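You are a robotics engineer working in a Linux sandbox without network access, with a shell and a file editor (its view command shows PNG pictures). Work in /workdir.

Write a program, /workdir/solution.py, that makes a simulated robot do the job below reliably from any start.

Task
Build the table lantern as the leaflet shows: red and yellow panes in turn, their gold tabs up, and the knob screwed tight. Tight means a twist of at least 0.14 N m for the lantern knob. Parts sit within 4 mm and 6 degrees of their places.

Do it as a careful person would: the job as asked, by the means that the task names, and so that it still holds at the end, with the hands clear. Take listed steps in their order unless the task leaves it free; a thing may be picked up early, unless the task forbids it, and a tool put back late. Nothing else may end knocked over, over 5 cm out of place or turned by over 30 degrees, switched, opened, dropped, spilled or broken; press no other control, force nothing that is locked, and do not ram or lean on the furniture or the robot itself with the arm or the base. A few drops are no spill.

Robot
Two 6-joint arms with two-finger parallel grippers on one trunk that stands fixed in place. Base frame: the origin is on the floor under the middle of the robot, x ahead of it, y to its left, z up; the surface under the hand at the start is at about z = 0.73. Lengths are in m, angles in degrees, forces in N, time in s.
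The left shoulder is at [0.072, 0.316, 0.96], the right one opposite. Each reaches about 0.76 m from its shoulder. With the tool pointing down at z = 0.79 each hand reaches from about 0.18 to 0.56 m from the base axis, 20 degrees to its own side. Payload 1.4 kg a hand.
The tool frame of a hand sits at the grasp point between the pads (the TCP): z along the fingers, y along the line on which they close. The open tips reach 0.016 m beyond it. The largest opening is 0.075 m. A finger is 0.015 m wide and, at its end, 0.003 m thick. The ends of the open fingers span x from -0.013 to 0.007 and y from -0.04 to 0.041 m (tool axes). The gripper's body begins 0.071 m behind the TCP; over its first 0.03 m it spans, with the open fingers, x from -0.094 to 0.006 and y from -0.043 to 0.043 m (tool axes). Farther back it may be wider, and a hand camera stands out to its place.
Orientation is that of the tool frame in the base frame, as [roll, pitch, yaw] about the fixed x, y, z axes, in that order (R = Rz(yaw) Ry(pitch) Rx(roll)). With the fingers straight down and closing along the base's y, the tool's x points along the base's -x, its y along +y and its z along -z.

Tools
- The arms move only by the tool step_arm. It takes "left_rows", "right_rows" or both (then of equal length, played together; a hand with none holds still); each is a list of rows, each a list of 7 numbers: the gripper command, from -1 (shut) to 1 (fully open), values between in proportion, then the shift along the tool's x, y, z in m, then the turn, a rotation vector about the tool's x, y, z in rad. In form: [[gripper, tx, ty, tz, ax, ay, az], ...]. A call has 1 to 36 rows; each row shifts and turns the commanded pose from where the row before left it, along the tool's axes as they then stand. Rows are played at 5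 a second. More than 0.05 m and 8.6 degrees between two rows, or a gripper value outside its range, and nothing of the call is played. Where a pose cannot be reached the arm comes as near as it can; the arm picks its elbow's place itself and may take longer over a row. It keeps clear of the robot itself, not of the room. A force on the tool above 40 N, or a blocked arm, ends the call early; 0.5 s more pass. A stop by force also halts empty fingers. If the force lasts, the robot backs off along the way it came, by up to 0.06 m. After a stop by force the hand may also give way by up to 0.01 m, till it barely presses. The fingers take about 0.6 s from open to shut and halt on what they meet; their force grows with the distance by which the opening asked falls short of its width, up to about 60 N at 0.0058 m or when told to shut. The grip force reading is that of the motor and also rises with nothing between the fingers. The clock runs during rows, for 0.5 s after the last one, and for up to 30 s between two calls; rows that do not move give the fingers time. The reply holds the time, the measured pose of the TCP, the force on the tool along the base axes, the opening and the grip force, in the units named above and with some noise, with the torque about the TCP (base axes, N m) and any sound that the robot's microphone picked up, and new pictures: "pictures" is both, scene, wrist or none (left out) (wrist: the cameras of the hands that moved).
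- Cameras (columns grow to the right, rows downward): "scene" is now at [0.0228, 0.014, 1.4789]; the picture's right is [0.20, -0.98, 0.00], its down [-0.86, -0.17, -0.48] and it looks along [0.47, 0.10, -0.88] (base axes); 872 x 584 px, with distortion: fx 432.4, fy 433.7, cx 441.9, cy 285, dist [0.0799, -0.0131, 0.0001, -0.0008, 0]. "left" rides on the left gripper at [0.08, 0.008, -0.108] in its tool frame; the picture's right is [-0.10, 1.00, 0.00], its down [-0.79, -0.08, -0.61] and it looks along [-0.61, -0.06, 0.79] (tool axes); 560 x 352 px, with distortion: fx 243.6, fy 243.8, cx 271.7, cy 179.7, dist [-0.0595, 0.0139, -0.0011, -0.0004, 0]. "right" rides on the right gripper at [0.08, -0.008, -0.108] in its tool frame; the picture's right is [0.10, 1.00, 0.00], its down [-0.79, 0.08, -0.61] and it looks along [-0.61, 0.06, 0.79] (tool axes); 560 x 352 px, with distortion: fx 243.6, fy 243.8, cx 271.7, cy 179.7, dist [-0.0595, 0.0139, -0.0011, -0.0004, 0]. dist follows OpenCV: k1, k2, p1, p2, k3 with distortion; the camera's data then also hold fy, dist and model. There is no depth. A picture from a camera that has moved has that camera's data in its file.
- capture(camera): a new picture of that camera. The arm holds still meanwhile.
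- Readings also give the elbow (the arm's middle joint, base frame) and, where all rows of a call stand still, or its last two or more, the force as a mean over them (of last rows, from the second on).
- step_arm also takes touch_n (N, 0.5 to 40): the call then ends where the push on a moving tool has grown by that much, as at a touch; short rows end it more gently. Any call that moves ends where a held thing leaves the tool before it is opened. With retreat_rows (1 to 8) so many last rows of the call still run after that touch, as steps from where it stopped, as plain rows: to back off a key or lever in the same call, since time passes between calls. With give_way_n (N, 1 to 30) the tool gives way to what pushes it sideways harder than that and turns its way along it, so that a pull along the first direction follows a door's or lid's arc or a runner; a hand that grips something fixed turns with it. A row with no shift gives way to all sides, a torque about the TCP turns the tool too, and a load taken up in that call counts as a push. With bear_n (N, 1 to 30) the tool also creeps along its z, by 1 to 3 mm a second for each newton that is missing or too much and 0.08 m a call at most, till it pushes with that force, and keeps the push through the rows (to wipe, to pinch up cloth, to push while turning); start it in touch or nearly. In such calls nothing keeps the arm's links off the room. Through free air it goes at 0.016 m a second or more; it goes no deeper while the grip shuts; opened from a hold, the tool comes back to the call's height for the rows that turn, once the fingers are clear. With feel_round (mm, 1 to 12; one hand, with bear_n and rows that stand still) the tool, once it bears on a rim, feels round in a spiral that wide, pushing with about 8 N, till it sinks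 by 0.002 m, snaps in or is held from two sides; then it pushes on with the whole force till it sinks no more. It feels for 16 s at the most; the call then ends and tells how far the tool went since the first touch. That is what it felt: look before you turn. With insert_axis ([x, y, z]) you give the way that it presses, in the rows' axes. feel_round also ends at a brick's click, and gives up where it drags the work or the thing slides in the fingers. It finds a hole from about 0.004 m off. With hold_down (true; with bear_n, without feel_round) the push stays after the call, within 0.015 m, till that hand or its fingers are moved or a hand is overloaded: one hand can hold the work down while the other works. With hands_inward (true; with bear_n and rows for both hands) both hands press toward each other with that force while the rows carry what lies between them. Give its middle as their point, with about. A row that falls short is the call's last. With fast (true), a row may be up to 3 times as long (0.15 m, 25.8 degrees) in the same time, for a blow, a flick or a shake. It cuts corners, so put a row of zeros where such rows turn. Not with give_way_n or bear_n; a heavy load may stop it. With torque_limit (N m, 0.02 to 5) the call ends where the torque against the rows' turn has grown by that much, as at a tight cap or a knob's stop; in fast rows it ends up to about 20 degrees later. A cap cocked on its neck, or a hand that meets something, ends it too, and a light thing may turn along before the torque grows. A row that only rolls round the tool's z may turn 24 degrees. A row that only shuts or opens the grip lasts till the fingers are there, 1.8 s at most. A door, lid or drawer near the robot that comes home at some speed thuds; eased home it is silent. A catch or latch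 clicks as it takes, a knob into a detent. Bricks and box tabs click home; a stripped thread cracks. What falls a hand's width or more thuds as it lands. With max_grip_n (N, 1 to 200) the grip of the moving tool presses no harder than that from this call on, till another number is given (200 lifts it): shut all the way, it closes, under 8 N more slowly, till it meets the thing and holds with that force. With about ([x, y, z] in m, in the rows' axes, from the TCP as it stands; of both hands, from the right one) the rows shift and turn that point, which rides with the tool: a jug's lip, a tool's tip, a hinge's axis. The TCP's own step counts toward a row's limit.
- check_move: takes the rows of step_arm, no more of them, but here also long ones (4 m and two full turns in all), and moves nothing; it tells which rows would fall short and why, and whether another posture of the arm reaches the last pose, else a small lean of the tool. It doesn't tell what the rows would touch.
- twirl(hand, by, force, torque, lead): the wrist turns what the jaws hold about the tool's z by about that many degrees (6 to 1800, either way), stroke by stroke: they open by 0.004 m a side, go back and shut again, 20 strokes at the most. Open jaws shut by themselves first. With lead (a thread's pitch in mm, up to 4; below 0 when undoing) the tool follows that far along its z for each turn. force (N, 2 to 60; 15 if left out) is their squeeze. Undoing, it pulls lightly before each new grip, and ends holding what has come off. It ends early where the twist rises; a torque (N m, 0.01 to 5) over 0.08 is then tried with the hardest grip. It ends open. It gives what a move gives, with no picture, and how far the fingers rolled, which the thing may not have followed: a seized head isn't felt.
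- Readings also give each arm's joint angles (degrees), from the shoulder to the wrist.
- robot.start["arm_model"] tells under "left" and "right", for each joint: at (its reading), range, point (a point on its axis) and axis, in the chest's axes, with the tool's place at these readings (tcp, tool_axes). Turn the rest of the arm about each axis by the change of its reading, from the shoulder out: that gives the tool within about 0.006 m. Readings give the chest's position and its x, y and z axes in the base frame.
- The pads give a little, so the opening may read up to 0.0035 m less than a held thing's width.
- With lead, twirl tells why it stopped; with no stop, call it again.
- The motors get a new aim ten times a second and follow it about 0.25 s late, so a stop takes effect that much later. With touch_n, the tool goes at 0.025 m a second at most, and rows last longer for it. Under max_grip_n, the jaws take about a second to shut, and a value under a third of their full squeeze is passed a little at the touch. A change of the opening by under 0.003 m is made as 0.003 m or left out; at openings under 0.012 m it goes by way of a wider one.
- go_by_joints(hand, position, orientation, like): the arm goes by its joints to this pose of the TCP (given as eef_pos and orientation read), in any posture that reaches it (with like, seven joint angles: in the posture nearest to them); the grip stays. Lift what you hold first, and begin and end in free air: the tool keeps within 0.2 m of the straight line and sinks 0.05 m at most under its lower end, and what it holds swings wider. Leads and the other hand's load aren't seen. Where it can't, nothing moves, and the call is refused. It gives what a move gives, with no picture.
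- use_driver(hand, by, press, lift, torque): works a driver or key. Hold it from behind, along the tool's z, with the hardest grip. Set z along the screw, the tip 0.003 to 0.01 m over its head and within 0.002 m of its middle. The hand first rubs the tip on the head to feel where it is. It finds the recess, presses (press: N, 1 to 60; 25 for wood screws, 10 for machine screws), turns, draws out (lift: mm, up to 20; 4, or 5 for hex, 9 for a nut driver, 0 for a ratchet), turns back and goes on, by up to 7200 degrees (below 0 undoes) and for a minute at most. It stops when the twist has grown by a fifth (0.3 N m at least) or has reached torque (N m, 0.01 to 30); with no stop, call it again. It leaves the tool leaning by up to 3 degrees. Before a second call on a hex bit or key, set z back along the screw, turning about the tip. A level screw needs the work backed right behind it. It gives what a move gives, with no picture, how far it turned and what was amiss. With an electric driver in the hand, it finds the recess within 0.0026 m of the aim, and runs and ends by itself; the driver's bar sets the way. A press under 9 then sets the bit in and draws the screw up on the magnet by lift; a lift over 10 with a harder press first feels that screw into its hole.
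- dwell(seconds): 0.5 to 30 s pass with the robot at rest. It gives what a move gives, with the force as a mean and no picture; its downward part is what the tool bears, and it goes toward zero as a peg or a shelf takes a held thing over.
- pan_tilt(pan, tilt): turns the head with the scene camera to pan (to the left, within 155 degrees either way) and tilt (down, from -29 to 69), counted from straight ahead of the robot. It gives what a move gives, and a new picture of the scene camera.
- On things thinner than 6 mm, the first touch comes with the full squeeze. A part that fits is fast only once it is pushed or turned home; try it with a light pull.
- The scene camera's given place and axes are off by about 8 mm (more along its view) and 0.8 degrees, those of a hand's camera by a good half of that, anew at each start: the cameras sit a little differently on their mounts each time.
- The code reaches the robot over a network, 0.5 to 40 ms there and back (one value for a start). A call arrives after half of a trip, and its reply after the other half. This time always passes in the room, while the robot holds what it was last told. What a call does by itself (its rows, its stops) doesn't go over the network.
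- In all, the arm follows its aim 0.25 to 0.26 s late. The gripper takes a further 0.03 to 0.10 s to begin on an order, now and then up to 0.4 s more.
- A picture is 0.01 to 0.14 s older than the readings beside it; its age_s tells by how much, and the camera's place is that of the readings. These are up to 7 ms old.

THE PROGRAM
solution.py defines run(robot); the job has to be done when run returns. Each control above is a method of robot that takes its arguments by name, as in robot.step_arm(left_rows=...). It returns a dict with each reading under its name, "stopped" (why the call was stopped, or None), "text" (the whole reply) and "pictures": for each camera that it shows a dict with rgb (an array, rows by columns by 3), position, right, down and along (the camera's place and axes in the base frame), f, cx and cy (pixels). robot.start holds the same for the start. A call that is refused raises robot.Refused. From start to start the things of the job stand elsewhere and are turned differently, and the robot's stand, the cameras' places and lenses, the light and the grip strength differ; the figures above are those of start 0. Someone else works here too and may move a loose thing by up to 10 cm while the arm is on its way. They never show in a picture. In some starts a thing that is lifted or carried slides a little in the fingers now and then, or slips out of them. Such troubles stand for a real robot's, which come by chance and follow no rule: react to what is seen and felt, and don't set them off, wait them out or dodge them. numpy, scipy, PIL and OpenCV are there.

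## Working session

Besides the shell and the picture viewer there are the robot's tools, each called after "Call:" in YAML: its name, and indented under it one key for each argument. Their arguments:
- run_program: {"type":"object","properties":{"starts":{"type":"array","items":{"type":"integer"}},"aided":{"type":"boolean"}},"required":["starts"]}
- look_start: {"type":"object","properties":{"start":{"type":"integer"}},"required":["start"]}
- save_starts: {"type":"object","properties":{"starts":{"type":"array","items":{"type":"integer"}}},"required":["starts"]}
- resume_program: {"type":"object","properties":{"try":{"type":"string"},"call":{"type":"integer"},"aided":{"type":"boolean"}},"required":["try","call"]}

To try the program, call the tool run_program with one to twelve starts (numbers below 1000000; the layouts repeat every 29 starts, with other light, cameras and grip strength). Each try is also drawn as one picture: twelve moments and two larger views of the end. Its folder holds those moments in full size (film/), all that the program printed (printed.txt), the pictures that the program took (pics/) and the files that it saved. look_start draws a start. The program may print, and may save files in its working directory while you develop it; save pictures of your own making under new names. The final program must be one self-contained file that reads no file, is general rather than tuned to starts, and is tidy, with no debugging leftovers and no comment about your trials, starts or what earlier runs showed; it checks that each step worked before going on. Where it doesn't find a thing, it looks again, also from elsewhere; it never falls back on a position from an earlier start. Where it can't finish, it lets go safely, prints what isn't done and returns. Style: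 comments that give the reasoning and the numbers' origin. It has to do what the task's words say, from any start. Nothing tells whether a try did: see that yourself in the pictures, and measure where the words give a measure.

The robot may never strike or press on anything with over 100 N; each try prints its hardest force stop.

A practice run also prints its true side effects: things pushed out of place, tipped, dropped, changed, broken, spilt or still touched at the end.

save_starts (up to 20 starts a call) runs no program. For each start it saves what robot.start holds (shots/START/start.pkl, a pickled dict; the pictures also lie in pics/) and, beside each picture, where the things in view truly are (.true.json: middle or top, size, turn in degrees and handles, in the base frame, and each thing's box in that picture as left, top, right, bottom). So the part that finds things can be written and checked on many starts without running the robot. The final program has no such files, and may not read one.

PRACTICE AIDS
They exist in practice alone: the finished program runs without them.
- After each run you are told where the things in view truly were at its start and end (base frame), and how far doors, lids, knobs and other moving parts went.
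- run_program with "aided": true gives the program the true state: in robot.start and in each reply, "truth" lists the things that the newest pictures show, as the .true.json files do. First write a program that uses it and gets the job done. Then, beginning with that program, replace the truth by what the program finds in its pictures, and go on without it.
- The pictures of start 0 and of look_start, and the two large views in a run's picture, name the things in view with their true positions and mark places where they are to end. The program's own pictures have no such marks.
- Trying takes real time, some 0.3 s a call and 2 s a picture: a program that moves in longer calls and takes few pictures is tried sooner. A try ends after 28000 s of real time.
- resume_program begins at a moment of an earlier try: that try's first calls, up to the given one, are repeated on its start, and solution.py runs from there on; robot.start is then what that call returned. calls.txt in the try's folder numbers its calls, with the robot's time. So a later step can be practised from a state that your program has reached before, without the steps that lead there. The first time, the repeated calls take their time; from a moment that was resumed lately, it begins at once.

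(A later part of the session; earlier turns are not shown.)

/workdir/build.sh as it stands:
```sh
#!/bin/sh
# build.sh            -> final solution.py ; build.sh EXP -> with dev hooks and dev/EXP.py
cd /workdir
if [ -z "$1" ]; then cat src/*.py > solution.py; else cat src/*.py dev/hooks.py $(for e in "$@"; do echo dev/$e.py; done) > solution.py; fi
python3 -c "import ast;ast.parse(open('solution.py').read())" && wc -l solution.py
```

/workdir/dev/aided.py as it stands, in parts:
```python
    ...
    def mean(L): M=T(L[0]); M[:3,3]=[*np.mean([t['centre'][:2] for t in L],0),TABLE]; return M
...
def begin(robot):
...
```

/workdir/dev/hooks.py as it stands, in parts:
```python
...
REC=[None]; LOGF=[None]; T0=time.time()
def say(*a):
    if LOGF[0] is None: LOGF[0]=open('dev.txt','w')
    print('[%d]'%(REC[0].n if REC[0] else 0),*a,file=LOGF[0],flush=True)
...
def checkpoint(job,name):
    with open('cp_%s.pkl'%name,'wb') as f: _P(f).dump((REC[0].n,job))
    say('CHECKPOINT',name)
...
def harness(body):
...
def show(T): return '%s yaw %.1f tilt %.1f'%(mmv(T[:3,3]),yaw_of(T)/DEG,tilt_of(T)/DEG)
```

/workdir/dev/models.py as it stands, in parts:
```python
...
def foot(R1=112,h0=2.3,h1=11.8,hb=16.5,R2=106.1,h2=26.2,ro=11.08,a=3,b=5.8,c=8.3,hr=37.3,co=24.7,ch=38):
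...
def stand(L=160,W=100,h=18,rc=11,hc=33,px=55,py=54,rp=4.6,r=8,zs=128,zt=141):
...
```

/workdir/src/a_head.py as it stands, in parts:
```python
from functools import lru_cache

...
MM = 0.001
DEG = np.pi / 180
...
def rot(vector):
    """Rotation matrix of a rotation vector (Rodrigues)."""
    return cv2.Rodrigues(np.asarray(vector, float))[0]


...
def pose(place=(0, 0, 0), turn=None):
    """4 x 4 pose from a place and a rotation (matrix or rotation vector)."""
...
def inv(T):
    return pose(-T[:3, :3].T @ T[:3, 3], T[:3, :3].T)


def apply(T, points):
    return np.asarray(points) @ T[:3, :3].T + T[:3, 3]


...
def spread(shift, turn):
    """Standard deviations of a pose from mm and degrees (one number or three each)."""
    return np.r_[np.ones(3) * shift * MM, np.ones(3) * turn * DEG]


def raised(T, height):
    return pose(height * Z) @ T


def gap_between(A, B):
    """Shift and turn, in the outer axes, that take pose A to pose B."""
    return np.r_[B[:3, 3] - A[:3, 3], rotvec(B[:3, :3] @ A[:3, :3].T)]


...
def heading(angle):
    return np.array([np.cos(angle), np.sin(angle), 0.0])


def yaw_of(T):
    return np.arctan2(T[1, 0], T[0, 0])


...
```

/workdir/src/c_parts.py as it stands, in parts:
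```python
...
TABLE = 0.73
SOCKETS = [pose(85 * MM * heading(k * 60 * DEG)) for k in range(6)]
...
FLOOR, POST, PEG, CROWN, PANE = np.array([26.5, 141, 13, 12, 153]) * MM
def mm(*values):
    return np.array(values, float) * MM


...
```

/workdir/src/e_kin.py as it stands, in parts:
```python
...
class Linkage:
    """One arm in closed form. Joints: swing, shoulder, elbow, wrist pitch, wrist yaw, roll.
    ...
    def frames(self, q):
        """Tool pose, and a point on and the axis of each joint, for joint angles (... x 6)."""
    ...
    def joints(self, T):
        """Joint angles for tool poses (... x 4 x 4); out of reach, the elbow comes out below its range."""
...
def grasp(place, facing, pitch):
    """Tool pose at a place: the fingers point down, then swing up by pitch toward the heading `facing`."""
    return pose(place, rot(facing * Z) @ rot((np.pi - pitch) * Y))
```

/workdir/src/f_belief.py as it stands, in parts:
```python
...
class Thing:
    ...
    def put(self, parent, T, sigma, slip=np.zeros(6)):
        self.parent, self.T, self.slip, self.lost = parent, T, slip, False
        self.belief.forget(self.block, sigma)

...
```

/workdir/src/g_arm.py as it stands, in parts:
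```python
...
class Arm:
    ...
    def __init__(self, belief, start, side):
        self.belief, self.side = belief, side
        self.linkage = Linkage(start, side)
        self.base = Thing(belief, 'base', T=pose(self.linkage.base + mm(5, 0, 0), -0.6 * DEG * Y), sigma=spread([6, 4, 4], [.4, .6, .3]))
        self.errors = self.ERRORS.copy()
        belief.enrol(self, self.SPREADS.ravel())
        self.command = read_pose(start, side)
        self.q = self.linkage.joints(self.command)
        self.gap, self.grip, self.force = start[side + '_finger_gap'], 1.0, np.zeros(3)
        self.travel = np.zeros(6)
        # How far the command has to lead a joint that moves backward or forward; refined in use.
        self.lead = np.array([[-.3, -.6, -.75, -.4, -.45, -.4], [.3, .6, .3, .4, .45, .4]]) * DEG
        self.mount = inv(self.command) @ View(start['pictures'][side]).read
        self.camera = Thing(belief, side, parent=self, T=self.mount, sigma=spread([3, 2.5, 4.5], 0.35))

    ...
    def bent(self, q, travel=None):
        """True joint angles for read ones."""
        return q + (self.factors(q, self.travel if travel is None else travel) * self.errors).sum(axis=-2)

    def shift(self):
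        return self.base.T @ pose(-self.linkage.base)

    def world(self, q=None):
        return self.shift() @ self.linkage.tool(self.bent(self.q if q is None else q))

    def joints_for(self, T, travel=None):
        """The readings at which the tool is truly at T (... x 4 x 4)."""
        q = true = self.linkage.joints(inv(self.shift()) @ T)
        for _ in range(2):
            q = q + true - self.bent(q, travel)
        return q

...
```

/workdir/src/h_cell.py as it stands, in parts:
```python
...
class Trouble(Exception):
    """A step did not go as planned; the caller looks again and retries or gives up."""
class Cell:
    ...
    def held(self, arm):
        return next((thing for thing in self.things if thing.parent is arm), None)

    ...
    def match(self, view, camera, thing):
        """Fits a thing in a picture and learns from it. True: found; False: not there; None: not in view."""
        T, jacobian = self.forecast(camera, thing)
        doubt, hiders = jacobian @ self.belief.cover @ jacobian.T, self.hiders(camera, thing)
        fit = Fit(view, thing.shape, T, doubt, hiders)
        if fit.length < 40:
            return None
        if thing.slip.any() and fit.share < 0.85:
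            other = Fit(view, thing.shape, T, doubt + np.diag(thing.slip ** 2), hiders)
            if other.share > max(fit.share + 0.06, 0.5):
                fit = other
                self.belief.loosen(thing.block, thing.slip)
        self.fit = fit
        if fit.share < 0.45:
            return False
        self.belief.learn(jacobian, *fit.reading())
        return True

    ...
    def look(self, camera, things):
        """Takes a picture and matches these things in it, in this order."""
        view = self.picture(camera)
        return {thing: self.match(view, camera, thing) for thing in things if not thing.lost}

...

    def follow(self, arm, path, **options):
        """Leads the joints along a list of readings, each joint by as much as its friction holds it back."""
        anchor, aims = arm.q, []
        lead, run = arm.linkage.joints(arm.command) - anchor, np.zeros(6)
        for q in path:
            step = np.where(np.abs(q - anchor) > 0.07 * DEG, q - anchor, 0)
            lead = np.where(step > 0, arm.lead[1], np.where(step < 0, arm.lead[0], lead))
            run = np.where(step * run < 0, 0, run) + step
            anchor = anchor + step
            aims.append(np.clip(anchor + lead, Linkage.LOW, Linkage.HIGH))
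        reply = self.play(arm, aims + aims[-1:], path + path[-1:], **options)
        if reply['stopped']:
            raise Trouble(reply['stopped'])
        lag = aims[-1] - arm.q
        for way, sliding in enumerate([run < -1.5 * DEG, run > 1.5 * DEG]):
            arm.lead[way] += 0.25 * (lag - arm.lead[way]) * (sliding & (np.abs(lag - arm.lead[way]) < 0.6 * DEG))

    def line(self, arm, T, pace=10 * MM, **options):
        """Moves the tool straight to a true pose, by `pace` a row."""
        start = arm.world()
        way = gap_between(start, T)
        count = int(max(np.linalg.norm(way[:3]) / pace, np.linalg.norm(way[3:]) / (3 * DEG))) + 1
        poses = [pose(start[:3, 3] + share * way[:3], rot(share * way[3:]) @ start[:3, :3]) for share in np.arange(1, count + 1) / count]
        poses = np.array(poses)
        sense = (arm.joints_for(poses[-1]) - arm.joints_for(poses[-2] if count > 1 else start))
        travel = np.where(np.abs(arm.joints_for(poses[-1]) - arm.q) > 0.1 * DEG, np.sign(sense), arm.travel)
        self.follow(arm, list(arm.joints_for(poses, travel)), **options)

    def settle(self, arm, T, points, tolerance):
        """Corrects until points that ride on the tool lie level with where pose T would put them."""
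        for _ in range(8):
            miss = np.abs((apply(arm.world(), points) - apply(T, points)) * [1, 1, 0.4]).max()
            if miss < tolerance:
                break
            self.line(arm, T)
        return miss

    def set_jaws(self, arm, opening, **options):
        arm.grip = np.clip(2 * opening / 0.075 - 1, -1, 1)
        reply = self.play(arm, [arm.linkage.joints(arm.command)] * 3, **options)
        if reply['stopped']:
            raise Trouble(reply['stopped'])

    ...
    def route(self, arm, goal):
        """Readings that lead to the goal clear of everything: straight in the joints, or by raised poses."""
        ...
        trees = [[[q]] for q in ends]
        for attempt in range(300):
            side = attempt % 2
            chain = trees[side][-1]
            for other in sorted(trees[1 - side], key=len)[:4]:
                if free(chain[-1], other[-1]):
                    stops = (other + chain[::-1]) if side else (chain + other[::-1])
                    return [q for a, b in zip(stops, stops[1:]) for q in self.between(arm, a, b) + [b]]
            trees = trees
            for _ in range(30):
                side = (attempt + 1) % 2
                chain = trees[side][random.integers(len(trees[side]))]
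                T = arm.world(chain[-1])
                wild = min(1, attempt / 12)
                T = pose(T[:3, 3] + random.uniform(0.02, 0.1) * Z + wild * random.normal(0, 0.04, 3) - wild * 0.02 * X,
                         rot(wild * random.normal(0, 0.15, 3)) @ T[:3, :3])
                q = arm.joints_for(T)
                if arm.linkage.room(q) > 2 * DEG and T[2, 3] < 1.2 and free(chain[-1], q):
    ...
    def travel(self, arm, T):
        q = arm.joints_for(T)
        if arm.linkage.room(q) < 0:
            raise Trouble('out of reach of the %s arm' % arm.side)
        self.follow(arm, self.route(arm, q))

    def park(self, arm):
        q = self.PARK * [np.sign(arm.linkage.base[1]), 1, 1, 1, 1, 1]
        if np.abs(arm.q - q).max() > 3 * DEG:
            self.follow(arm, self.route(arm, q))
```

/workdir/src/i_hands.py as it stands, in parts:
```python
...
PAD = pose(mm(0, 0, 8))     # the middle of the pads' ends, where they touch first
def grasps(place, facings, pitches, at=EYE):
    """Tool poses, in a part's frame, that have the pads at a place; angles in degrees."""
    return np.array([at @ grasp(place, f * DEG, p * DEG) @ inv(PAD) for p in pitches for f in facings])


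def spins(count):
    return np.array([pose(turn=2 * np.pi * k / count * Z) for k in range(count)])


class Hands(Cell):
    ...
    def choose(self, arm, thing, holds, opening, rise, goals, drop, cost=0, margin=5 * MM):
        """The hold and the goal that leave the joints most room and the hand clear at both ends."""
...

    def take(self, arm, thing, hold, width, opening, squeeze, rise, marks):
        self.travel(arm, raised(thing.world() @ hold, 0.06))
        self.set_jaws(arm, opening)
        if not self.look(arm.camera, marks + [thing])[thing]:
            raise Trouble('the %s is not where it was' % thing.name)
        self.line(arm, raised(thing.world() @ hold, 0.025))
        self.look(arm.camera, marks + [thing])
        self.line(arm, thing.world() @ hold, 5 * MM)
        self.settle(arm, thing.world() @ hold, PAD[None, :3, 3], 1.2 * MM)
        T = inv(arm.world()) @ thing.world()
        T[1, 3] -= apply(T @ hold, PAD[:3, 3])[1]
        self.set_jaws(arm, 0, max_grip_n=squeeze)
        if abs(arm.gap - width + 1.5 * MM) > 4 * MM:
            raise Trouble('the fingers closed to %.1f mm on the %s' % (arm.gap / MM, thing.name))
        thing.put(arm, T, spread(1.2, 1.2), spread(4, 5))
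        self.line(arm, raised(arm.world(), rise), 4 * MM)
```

View /workdir/view/a.png

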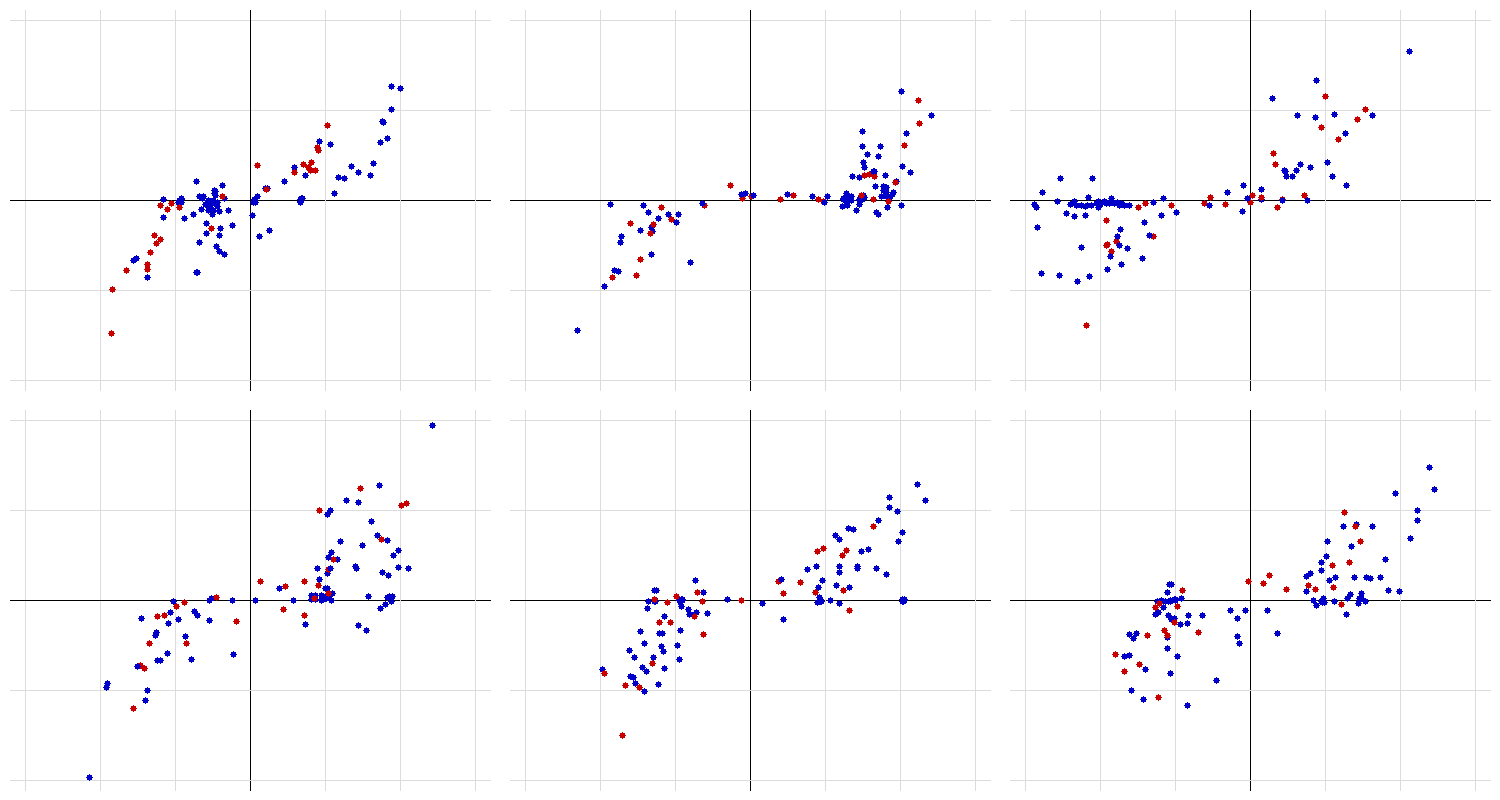

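```bash
cd /workdir && python3 - <<'EOF'
s=open('src/h_cell.py').read()
a=s.index("    def follow(self"); b=s.index("    def set_jaws")
s=s[:a]+'''    def follow(self, arm, path, **options):
        """Leads the joints along a list of readings, each by as much as friction and load hold it back.

        A joint that is to stay is aimed at the middle of its friction, where it does not creep.
        """
        anchor, aims, run = arm.q, [], np.zeros(6)
        for q in path:
            step = np.where(np.abs(q - anchor) > 0.07 * DEG, q - anchor, 0)
            run = np.where(step * run < 0, 0, run) + step
            anchor = anchor + step
            lead = np.where(run > 0, arm.lead[1], np.where(run < 0, arm.lead[0], arm.lead.mean(axis=0)))
            aims.append(np.clip(anchor + lead + arm.weight * arm.sag(q), Linkage.LOW, Linkage.HIGH))
        reply = self.play(arm, aims + aims[-1:], path + path[-1:], **options)
        if reply['stopped']:
            raise Trouble(reply['stopped'])
        return anchor - arm.q, run

    def adapt(self, arm, short, run):
        """Learns from how far the joints fell short after a move through free air."""
        sliding = np.abs(run) > 1.0 * DEG
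        if self.held(arm):
            sag = arm.sag(arm.q) * sliding
            extra = sag @ short / (sag @ sag + (0.25 * DEG) ** 2)
            arm.weight, short = arm.weight + extra, short - extra * sag
        for way, moved in enumerate([run < 0, run > 0]):
            arm.lead[way] += 0.2 * np.clip(short, -0.4 * DEG, 0.4 * DEG) * (moved & sliding)

    def line(self, arm, T, pace=10 * MM, free=True, **options):
        """Moves the tool straight to a true pose, by `pace` a row; not free: it may bear on something."""
        start = arm.world()
        way = gap_between(start, T)
        count = int(max(np.linalg.norm(way[:3]) / pace, np.linalg.norm(way[3:]) / (3 * DEG))) + 1
        poses = np.array([pose(start[:3, 3] + share * way[:3], rot(share * way[3:]) @ start[:3, :3])
                          for share in np.arange(count + 1) / count])
        path = arm.joints_for(poses)
        travel = np.where(np.abs(path[-1] - arm.q) > 0.1 * DEG, np.sign(path[-1] - path[-2]), arm.travel)
        outcome = self.follow(arm, list(arm.joints_for(poses[1:], travel)), **options)
        if free:
            self.adapt(arm, *outcome)

    def settle(self, arm, T, points, tolerance):
        """Corrects until points that ride on the tool stand where pose T would put them, mainly sideways.

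        A joint that is moved comes to rest some 0.15 degrees off at random, so each correction
        uses only those joints that gain more than they spoil.
        """
        weights = np.array([1, 1, 0.3])
        extra = np.zeros(6)
        for attempt in range(13):
            now = apply(arm.world(), points)
            miss = ((apply(T, points) - now) * weights).ravel()
            if np.abs(miss).max() < tolerance * (1 + 0.08 * attempt) or attempt == 12:
                return np.abs(miss).max()
            _, pivots, axes = arm.linkage.frames(arm.q)
            levers = (np.cross(axes[:, None], now - pivots[:, None]) * weights).reshape(6, -1).T
            options = []
            for used in itertools.product([0, 1], repeat=6):
                A = levers * used
                step = np.linalg.solve(A.T @ A + 0.06 ** 2 * len(points) * np.eye(6), A.T @ miss)
                options.append((np.sum((miss - A @ step) ** 2) + np.sum((0.1 * DEG * A) ** 2) + 0.06 ** 2 * len(points) * step @ step, step))
            step = min(options[1:], key=lambda option: option[0])[1]
            sense = np.sign(step)
            play = arm.bent(arm.q) - arm.bent(arm.q, np.where(sense, sense, arm.travel))
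            before, wanted = arm.q, step + play + sense * 0.07 * DEG * (np.abs(step + play) < 0.07 * DEG)
            self.follow(arm, [before + wanted + extra * (extra * sense > 0)])
            # A joint that stuck is asked for more the next time.
            extra = np.where(np.abs(arm.q - before) < 0.3 * np.abs(wanted), extra * (extra * sense > 0) + 0.15 * DEG * sense, 0)

    def relax(self, arm):
        """Takes the strain off the joints where they stand."""
        self.follow(arm, [arm.q])

'''+s[b:]
s=s.replace("self.follow(arm, self.route(arm, q))\n\n    def park","self.adapt(arm, *self.follow(arm, self.route(arm, q)))\n\n    def park")
s=s.replace("            trees = trees\n","")
s=s.replace("max(fit.share + 0.06, 0.5)","max(fit.share + 0.06, 0.55)").replace("if fit.share < 0.45:\n            return False","if fit.share < 0.53:\n            return False")
open('src/h_cell.py','w').write(s)
s=open('src/g_arm.py').read()
s=s.replace("    LINKS =","    STIFFNESS = np.array([80, 80, 80, 14, 10, 10])      # N m / rad, from pressing on the table\n    LINKS =")
s=s.replace("        self.travel = np.zeros(6)\n","        self.travel, self.weight = np.zeros(6), 0.0\n")
s=s.replace("    def shift(self):",'''    def sag(self, q):
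        """The joints' give under each newton that hangs from the tool, with the sign that makes up for it."""
        T, points, axes = self.linkage.frames(q)
        return np.cross(axes, T[:3, 3] - points)[:, 2] / self.STIFFNESS

    def shift(self):''')
open('src/g_arm.py','w').write(s)
s=open('src/a_head.py').read()
s=s.replace("from functools","import itertools\nfrom functools")
open('src/a_head.py','w').write(s)
s=open('src/i_hands.py').read()
a=s.index("    def take(self")
s=s[:a]+'''    def take(self, arm, thing, hold, width, opening, squeeze, rise, weight, marks):
        self.travel(arm, raised(thing.world() @ hold, 0.06))
        self.set_jaws(arm, opening)
        if not self.look(arm.camera, marks + [thing])[thing]:
            raise Trouble('the %s is not where it was' % thing.name)
        self.line(arm, raised(thing.world() @ hold, 0.025))
        self.look(arm.camera, marks + [thing])
        self.line(arm, thing.world() @ hold, 5 * MM)
        self.settle(arm, thing.world() @ hold, mm((0, -20, 8), (0, 20, 8)), 1.2 * MM)
        self.relax(arm)
        self.set_jaws(arm, 0, max_grip_n=squeeze)
        if abs(arm.gap - width + 1.2 * MM) > 3 * MM:
            raise Trouble('the fingers closed to %.1f mm on the %s' % (arm.gap / MM, thing.name))
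        T = inv(arm.world()) @ thing.world()
        T[1, 3] -= apply(T @ hold, PAD[:3, 3])[1]
        thing.put(arm, T, spread(1.2, 1.2), spread(4, 5))
        arm.weight = weight
        self.line(arm, raised(arm.world(), rise), 4 * MM)

    def inspect(self, arm, thing, marks):
        seen = self.look(arm.camera, marks + [thing])
        self.look(self.head, marks + [thing])
        return seen

    def lower(self, arm, thing, base, seat, entry, points, tolerance, marks):
        """Lowers the held thing to its seat on a base, which it meets `entry` above; returns how high it stays."""
        def tool(height):
            return raised(base.world() @ seat if base else seat, height) @ inv(thing.T)

        self.travel(arm, tool(entry + 25 * MM))
        self.look(arm.camera, marks + [thing])
        self.line(arm, tool(entry + 5 * MM), 4 * MM)
        self.inspect(arm, thing, marks)
        miss = self.settle(arm, tool(entry + 4 * MM), apply(thing.T, points), tolerance)
        self.line(arm, tool(-4 * MM), 2 * MM, free=False)
        return miss, gap_between(tool(0), arm.world())

    def release(self, arm, thing, opening, base, T, sigma, slip, rise):
        arm.weight = 0.0
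        self.relax(arm)
        self.set_jaws(arm, opening)
        thing.put(base, T, sigma, slip)
        self.line(arm, raised(arm.world(), rise), 5 * MM)
'''
open('src/i_hands.py','w').write(s)
EOF
cat > dev/common.py <<'EOF'
def state(a):
    r=[x[2] for x in REC[0].log if a.side+'_grasp_force' in x[2]][-1]
    return 'gap %.1f grip %s F %s tq %s cmd-q %s w %.1f'%(a.gap/MM,r.get(a.side+'_grasp_force'),a.force,r.get(a.side+'_wrist_torque'),(a.linkage.joints(a.command)-a.q)/DEG,a.weight)
def res(r): return 'miss %.1f left %s'%(r[0]/MM,(r[1]/spread(1,1)).round(1))
def flat(T): return pose([*T[:2,3],TABLE],yaw_of(T)*Z)
O=np.zeros((1,3)); ALL=range(0,360,15)
def do_post(c,a):
    post=min([p for p in c.posts if p.parent is c.stand],key=lambda p:np.linalg.norm(p.world()[:2,3]-a.linkage.base[:2]))
    free=[S for S in SOCKETS if all(p.parent is not c.foot or np.linalg.norm(p.T[:2,3]-S[:2,3])>0.02 for p in c.posts)]
    S=max(free,key=lambda S:np.linalg.norm((c.foot.world()@S)[:2,3]-a.linkage.base[:2]))
    hold,goal,m=c.choose(a,post,grasps(mm(0,0,110),ALL,(20,25,30)),0.032,0.04,c.foot.world()@S@pose(0.027*Z)@spins(24),0.04)
    c.take(a,post,hold,0.016,0.032,40,0.04,0.3,[c.foot,c.stand]); say(state(a))
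    rel=inv(c.foot.world())@goal
    for k in range(3):
        r=c.lower(a,post,c.foot,rel,0.013,O,0.6*MM,[c.foot]); say('post down',res(r),state(a))
        if r[1][2]<0.004: break
        c.line(a,raised(a.world(),0.02),4*MM)
    return post,rel
EOF
cat > dev/e3.py <<'EOF'
def body(robot):
    c=begin(robot); L,R=c.arms
    f=c.foot.world()[:3,3]
    a=L; h=np.arctan2(*(f-a.linkage.base)[1::-1])
    for dz,dh,p in [(0.24,0,40),(0.2,25,35)]:
        c.travel(a,grasp(f+dz*Z-0.04*heading(h),h+dh*DEG,p*DEG)); c.look(a.camera,c.things[:2])
    goal=pose([0.35,0.06,TABLE],(-92+20)*DEG*Z)
    hold,goal,m=c.choose(L,c.foot,grasps(mm(0,0,37),ALL,(5,15)),0.062,0.02,goal[None],0.02,margin=0.003)
    c.take(L,c.foot,hold,0.0494,0.062,60,0.025,6.0,[c.crown]); say(state(L)); c.inspect(L,c.foot,[c.crown]); say(show(c.foot.world()))
    c.line(L,raised(goal,0.02)@inv(c.foot.T),5*MM); c.inspect(L,c.foot,[c.crown]); say(state(L),show(c.foot.world()))
    c.line(L,raised(goal,-0.004)@inv(c.foot.T),3*MM,free=False); say(state(L),show(c.foot.world()))
    c.release(L,c.foot,0.062,None,flat(c.foot.world()),spread([3,3,.15],[.05,.05,2]),spread([8,8,0],[0,0,5]),0.08); c.look(L.camera,[c.crown,c.foot]); say('foot',show(c.foot.world()))
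    c.park(L); c.look(c.head,c.things[:4])
    checkpoint(c,'foot')
    hold,goal,m=c.choose(a,c.candle,grasps(mm(0,0,55),ALL,(15,25,35)),0.055,0.05,c.foot.world()@pose(FLOOR*Z)@spins(24),0.03)
    c.take(a,c.candle,hold,0.038,0.055,20,0.05,0.6,[c.foot]); say(state(a))
    rel=inv(c.foot.world())@goal
    say('candle down',res(c.lower(a,c.candle,c.foot,rel,0.012,O,0.6*MM,[c.foot])),state(a))
    c.release(a,c.candle,0.055,c.foot,rel,spread([.7,.7,3],[1,1,0]),np.zeros(6),0.06); c.look(a.camera,[c.foot,c.candle]); say('candle',show(c.candle.T))
    checkpoint(c,'candle')
    for k in range(6):
        post,rel=do_post(c,a)
        if k==0:
            T=a.world()
            for z in (0.006,0.012,-0.005,-0.012,-0.02,0.006,0.012,-0.005):
                c.line(a,raised(T,z),2*MM,free=False); say('pull',z,show(inv(c.foot.world()@rel)@post.world()),state(a))
        c.release(a,post,0.032,c.foot,rel,spread([.7,.7,3],[2,2,0]),np.zeros(6),0.06); c.look(a.camera,[c.foot,post]);c.look(c.head,[c.foot,post]); say('post',show(inv(rel)@post.T))
    c.park(a); c.look(c.head,[c.foot]+c.posts)
    checkpoint(c,'posts')
run=harness(body)
EOF
./build.sh aided common e3
```

```text
1271 solution.py
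```

Call:
run_program:
  starts: [27]
  aided: true

```text
start 27: the program ran to its end; ended at 119 s after 56 calls; force stops 0; side effects: none; picture: runs/008_start27/film.png
truly, at the start (base frame, m): lantern foot middle [0.399, 0.136, 0.75], turned -92.0 degrees; battery candle middle [0.544, 0.077, 0.777], turned 3.0 degrees; lantern post middle [0.305, 0.367, 0.82], turned -163.0 degrees; lantern post middle [0.358, 0.383, 0.82], turned -163.0 degrees; lantern post middle [0.41, 0.4, 0.82], turned -163.0 degrees; lantern post middle [0.321, 0.315, 0.82], turned -163.0 degrees; lantern post middle [0.374, 0.332, 0.82], turned -163.0 degrees; lantern post middle [0.426, 0.348, 0.82], turned -163.0 degrees; fish pane middle [0.336, 0.507, 0.82], turned -94.0 degrees; blossom pane middle [0.384, 0.504, 0.82], turned -94.0 degrees; fish pane middle [0.483, 0.497, 0.82], turned -94.0 degrees; blossom pane middle [0.436, 0.5, 0.82], turned -94.0 degrees; fish pane middle [0.533, 0.494, 0.82], turned -94.0 degrees; blossom pane middle [0.583, 0.491, 0.82], turned -94.0 degrees; crown frame middle [0.34, -0.144, 0.736], turned -71.0 degrees; lantern roof middle [0.583, -0.159, 0.779], turned -6.0 degrees
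truly, at the end (base frame, m): lantern foot middle [0.351, 0.059, 0.75], turned -72.0 degrees; battery candle middle [0.352, 0.059, 0.803], turned -88.0 degrees; lantern post middle [0.305, 0.367, 0.82], turned -163.0 degrees; lantern post middle [0.358, 0.383, 0.82], turned -163.0 degrees; lantern post middle [0.41, 0.4, 0.82], turned -163.0 degrees; lantern post middle [0.321, 0.315, 0.82], turned -163.0 degrees; lantern post middle [0.374, 0.332, 0.82], turned -163.0 degrees; lantern post middle [0.426, 0.348, 0.82], turned -163.0 degrees; fish pane middle [0.336, 0.507, 0.82], turned -94.0 degrees; blossom pane middle [0.384, 0.504, 0.82], turned -94.0 degrees; fish pane middle [0.483, 0.497, 0.82], turned -94.0 degrees; blossom pane middle [0.436, 0.5, 0.82], turned -94.0 degrees; fish pane middle [0.533, 0.494, 0.82], turned -94.0 degrees; blossom pane middle [0.583, 0.491, 0.82], turned -94.0 degrees; crown frame middle [0.34, -0.144, 0.736], turned -71.0 degrees; lantern roof middle [0.583, -0.159, 0.779], turned -6.0 degrees
Traceback (most recent call last):
  File "solution.py", line 1193, in run
    try: body(REC[0])
         ~~~~^^^^^^^^
  File "solution.py", line 1263, in body
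    post,rel=do_post(c,a)
             ~~~~~~~^^^^^
  File "solution.py", line 1235, in do_post
    c.take(a,post,hold,0.016,0.032,40,0.04,0.3,[c.foot,c.stand]); say(state(a))
    ~~~~~~^^^^^^^^^^^^^^^^^^^^^^^^^^^^^^^^^^^^^^^^^^^^^^^^^^^^^^
  File "solution.py", line 1105, in take
    raise Trouble('the %s is not where it was' % thing.name)
<run_path>.Trouble: the post is not where it was
```

```bash
cd /workdir && d=$(ls -d runs/*/ | tail -1); echo $d; tail -n +24 $d/dev.txt | grep -v "see .* True" | cut -c1-200
```

```text
runs/008_start27/
[18] gap 47.3 grip 52.2 F [  0.5   1.4 -11.7] tq [-0.07, -0.1, 0.0] cmd-q [ 0.02 -3.37 -2.22 -0.14  0.19 -0.08] w 8.5
[20] [389.6 139.7 745. ] yaw -91.8 tilt 1.2
[23] gap 47.3 grip 52.0 F [-3.4  3.1 -8.5] tq [-0.14, -0.02, -0.09] cmd-q [-0.03 -1.68 -1.84 -0.8  -0.15 -0.27] w 8.0 [349.5  58.9 750. ] yaw -71.9 tilt 0.2
[24] gap 47.3 grip 52.3 F [-1.6 -0.2 -3.5] tq [0.24, -0.07, 0.09] cmd-q [ 0.39 -1.05 -0.54 -2.28  0.1   0.49] w 8.0 [350.   59.2 730.1] yaw -72.0 tilt 0.1
[28] foot [349.7  59.  730. ] yaw -72.1 tilt 0.0
[30] CHECKPOINT foot
[39] gap 37.0 grip 20.4 F [ 1.1 -0.6 -3.7] tq [-0.06, -0.05, -0.01] cmd-q [ 0.07 -1.21 -1.    0.01  0.09  0.07] w 1.0
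[48] candle down miss 0.6 left [ 0.3 -0.2 -1.2  0.   0.2  0.1] gap 37.0 grip 19.7 F [3.5 0.8 5.1] tq [0.24, 0.1, 0.01] cmd-q [ 0.03  0.93  0.68 -1.12  0.32  0.65] w 0.2
[52] candle [-0.   0.6 25.7] yaw -15.0 tilt 0.4
[52] CHECKPOINT candle
[56]    see left post False share 0.52 len 219 step [-0.2 -0.2 -0.2  0.1 -0.1 -0. ] sd [0.6 0.7 0.7 0.4 0.4 0.3]
[56] Traceback (most recent call last):
  File "solution.py", line 1193, in run
    try: body(REC[0])
         ~~~~^^^^^^^^
  File "solution.py", line 1263, in body
    post,rel=do_post(c,a)
             ~~~~~~~^^^^^
  File "solution.py", line 1235, in do_post
    c.take(a,post,hold,0.016,0.032,40,0.04,0.3,[c.foot,c.stand]); say(state(a))
    ~~~~~~^^^^^^^^^^^^^^^^^^^^^^^^^^^^^^^^^^^^^^^^^^^^^^^^^^^^^^
  File "solution.py", line 1105, in take
    raise Trouble('the %s is not where it was' % thing.name)
<run_path>.Trouble: the post is not where it was

[56] END real 111 s, cpu 15 s
```

```bash
cd /workdir && ls -la src dev runs && cat build.sh && wc -l src/*.py
```

```text
dev:
total 129788
drwxr-xr-x 2 agent agent     4096 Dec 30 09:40 .
drwxr-xr-x 9 agent agent     4096 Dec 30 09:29 ..
-rw-r--r-- 1 agent agent     1660 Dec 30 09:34 aided.py
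-rw-r--r-- 1 agent agent     4107 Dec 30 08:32 base.py
-rw-r--r-- 1 agent agent     1240 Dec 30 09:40 common.py
-rw-r--r-- 1 agent agent      208 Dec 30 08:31 crop.py
-rw-r--r-- 1 agent agent     1781 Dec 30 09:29 e1.py
-rw-r--r-- 1 agent agent     4234 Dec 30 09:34 e2.py
-rw-r--r-- 1 agent agent     2096 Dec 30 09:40 e3.py
-rw-r--r-- 1 agent agent     1157 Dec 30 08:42 fric.py
-rw-r--r-- 1 agent agent     3106 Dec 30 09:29 hooks.py
-rw-r--r-- 1 agent agent     1936 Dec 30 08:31 kin.py
-rw-r--r-- 1 agent agent     1287 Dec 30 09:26 lib.py
-rw-r--r-- 1 agent agent     4014 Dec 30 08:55 models.py
-rw-r--r-- 1 agent agent      711 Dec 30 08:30 mont.py
-rw-r--r-- 1 agent agent 26961773 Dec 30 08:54 pnp_004_start4.pkl
-rw-r--r-- 1 agent agent 52895534 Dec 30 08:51 pnp_005_start27.pkl
-rw-r--r-- 1 agent agent 52892769 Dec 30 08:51 pnp_005_start28.pkl
-rw-r--r-- 1 agent agent     1037 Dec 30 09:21 r1.py
-rw-r--r-- 1 agent agent     2030 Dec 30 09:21 r2.py
-rw-r--r-- 1 agent agent      868 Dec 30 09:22 r3.py
-rw-r--r-- 1 agent agent     1276 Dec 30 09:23 r4.py
-rw-r--r-- 1 agent agent      690 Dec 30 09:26 r5.py
-rw-r--r-- 1 agent agent     2011 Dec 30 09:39 r6.py
-rw-r--r-- 1 agent agent     6459 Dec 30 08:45 shapefit.py
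-rw-r--r-- 1 agent agent     1090 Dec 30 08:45 t1.pkl
-rw-r--r-- 1 agent agent     1820 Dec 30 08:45 t1.py
-rw-r--r-- 1 agent agent     2558 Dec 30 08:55 t10.py
-rw-r--r-- 1 agent agent     1088 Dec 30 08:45 t2.py
-rw-r--r-- 1 agent agent     1334 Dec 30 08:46 t3.py
-rw-r--r-- 1 agent agent     3280 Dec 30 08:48 t4.py
-rw-r--r-- 1 agent agent      751 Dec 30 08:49 t5.py
-rw-r--r-- 1 agent agent     1381 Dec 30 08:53 t6.py
-rw-r--r-- 1 agent agent     3268 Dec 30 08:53 t7.py
-rw-r--r-- 1 agent agent     1913 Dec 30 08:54 t8.py
-rw-r--r-- 1 agent agent      984 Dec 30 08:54 t9.py

runs:
total 36
drwxr-xr-x 9 agent agent 4096 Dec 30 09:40 .
drwxr-xr-x 9 agent agent 4096 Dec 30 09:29 ..
drwxr-xr-x 3 agent agent 4096 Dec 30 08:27 002_start1
drwxr-xr-x 4 agent agent 4096 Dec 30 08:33 004_start4
drwxr-xr-x 4 agent agent 4096 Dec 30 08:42 005_start27
drwxr-xr-x 4 agent agent 4096 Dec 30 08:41 005_start28
drwxr-xr-x 4 agent agent 4096 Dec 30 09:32 006_start27
drwxr-xr-x 4 agent agent 4096 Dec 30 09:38 007_start27
drwxr-xr-x 4 agent agent 4096 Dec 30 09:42 008_start27

src:
total 80
drwxr-xr-x 2 agent agent  4096 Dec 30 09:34 .
drwxr-xr-x 9 agent agent  4096 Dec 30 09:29 ..
-rw-r--r-- 1 agent agent  2152 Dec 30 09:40 a_head.py
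-rw-r--r-- 1 agent agent  5188 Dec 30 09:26 b_shape.py
-rw-r--r-- 1 agent agent  6234 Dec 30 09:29 c_parts.py
-rw-r--r-- 1 agent agent  6507 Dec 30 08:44 d_view.py
-rw-r--r-- 1 agent agent  3918 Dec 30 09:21 e_kin.py
-rw-r--r-- 1 agent agent  6411 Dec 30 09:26 f_belief.py
-rw-r--r-- 1 agent agent  5268 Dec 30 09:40 g_arm.py
-rw-r--r-- 1 agent agent 13658 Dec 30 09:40 h_cell.py
-rw-r--r-- 1 agent agent  4286 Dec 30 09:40 i_hands.py
#!/bin/sh
# build.sh            -> final solution.py ; build.sh EXP -> with dev hooks and dev/EXP.py
cd /workdir
if [ -z "$1" ]; then cat src/*.py > solution.py; else cat src/*.py dev/hooks.py $(for e in "$@"; do echo dev/$e.py; done) > solution.py; fi
python3 -c "import ast;ast.parse(open('solution.py').read())" && wc -l solution.py
   93 src/a_head.py
  106 src/b_shape.py
  159 src/c_parts.py
  117 src/d_view.py
   72 src/e_kin.py
  139 src/f_belief.py
   99 src/g_arm.py
  273 src/h_cell.py
   85 src/i_hands.py
 1143 total
```

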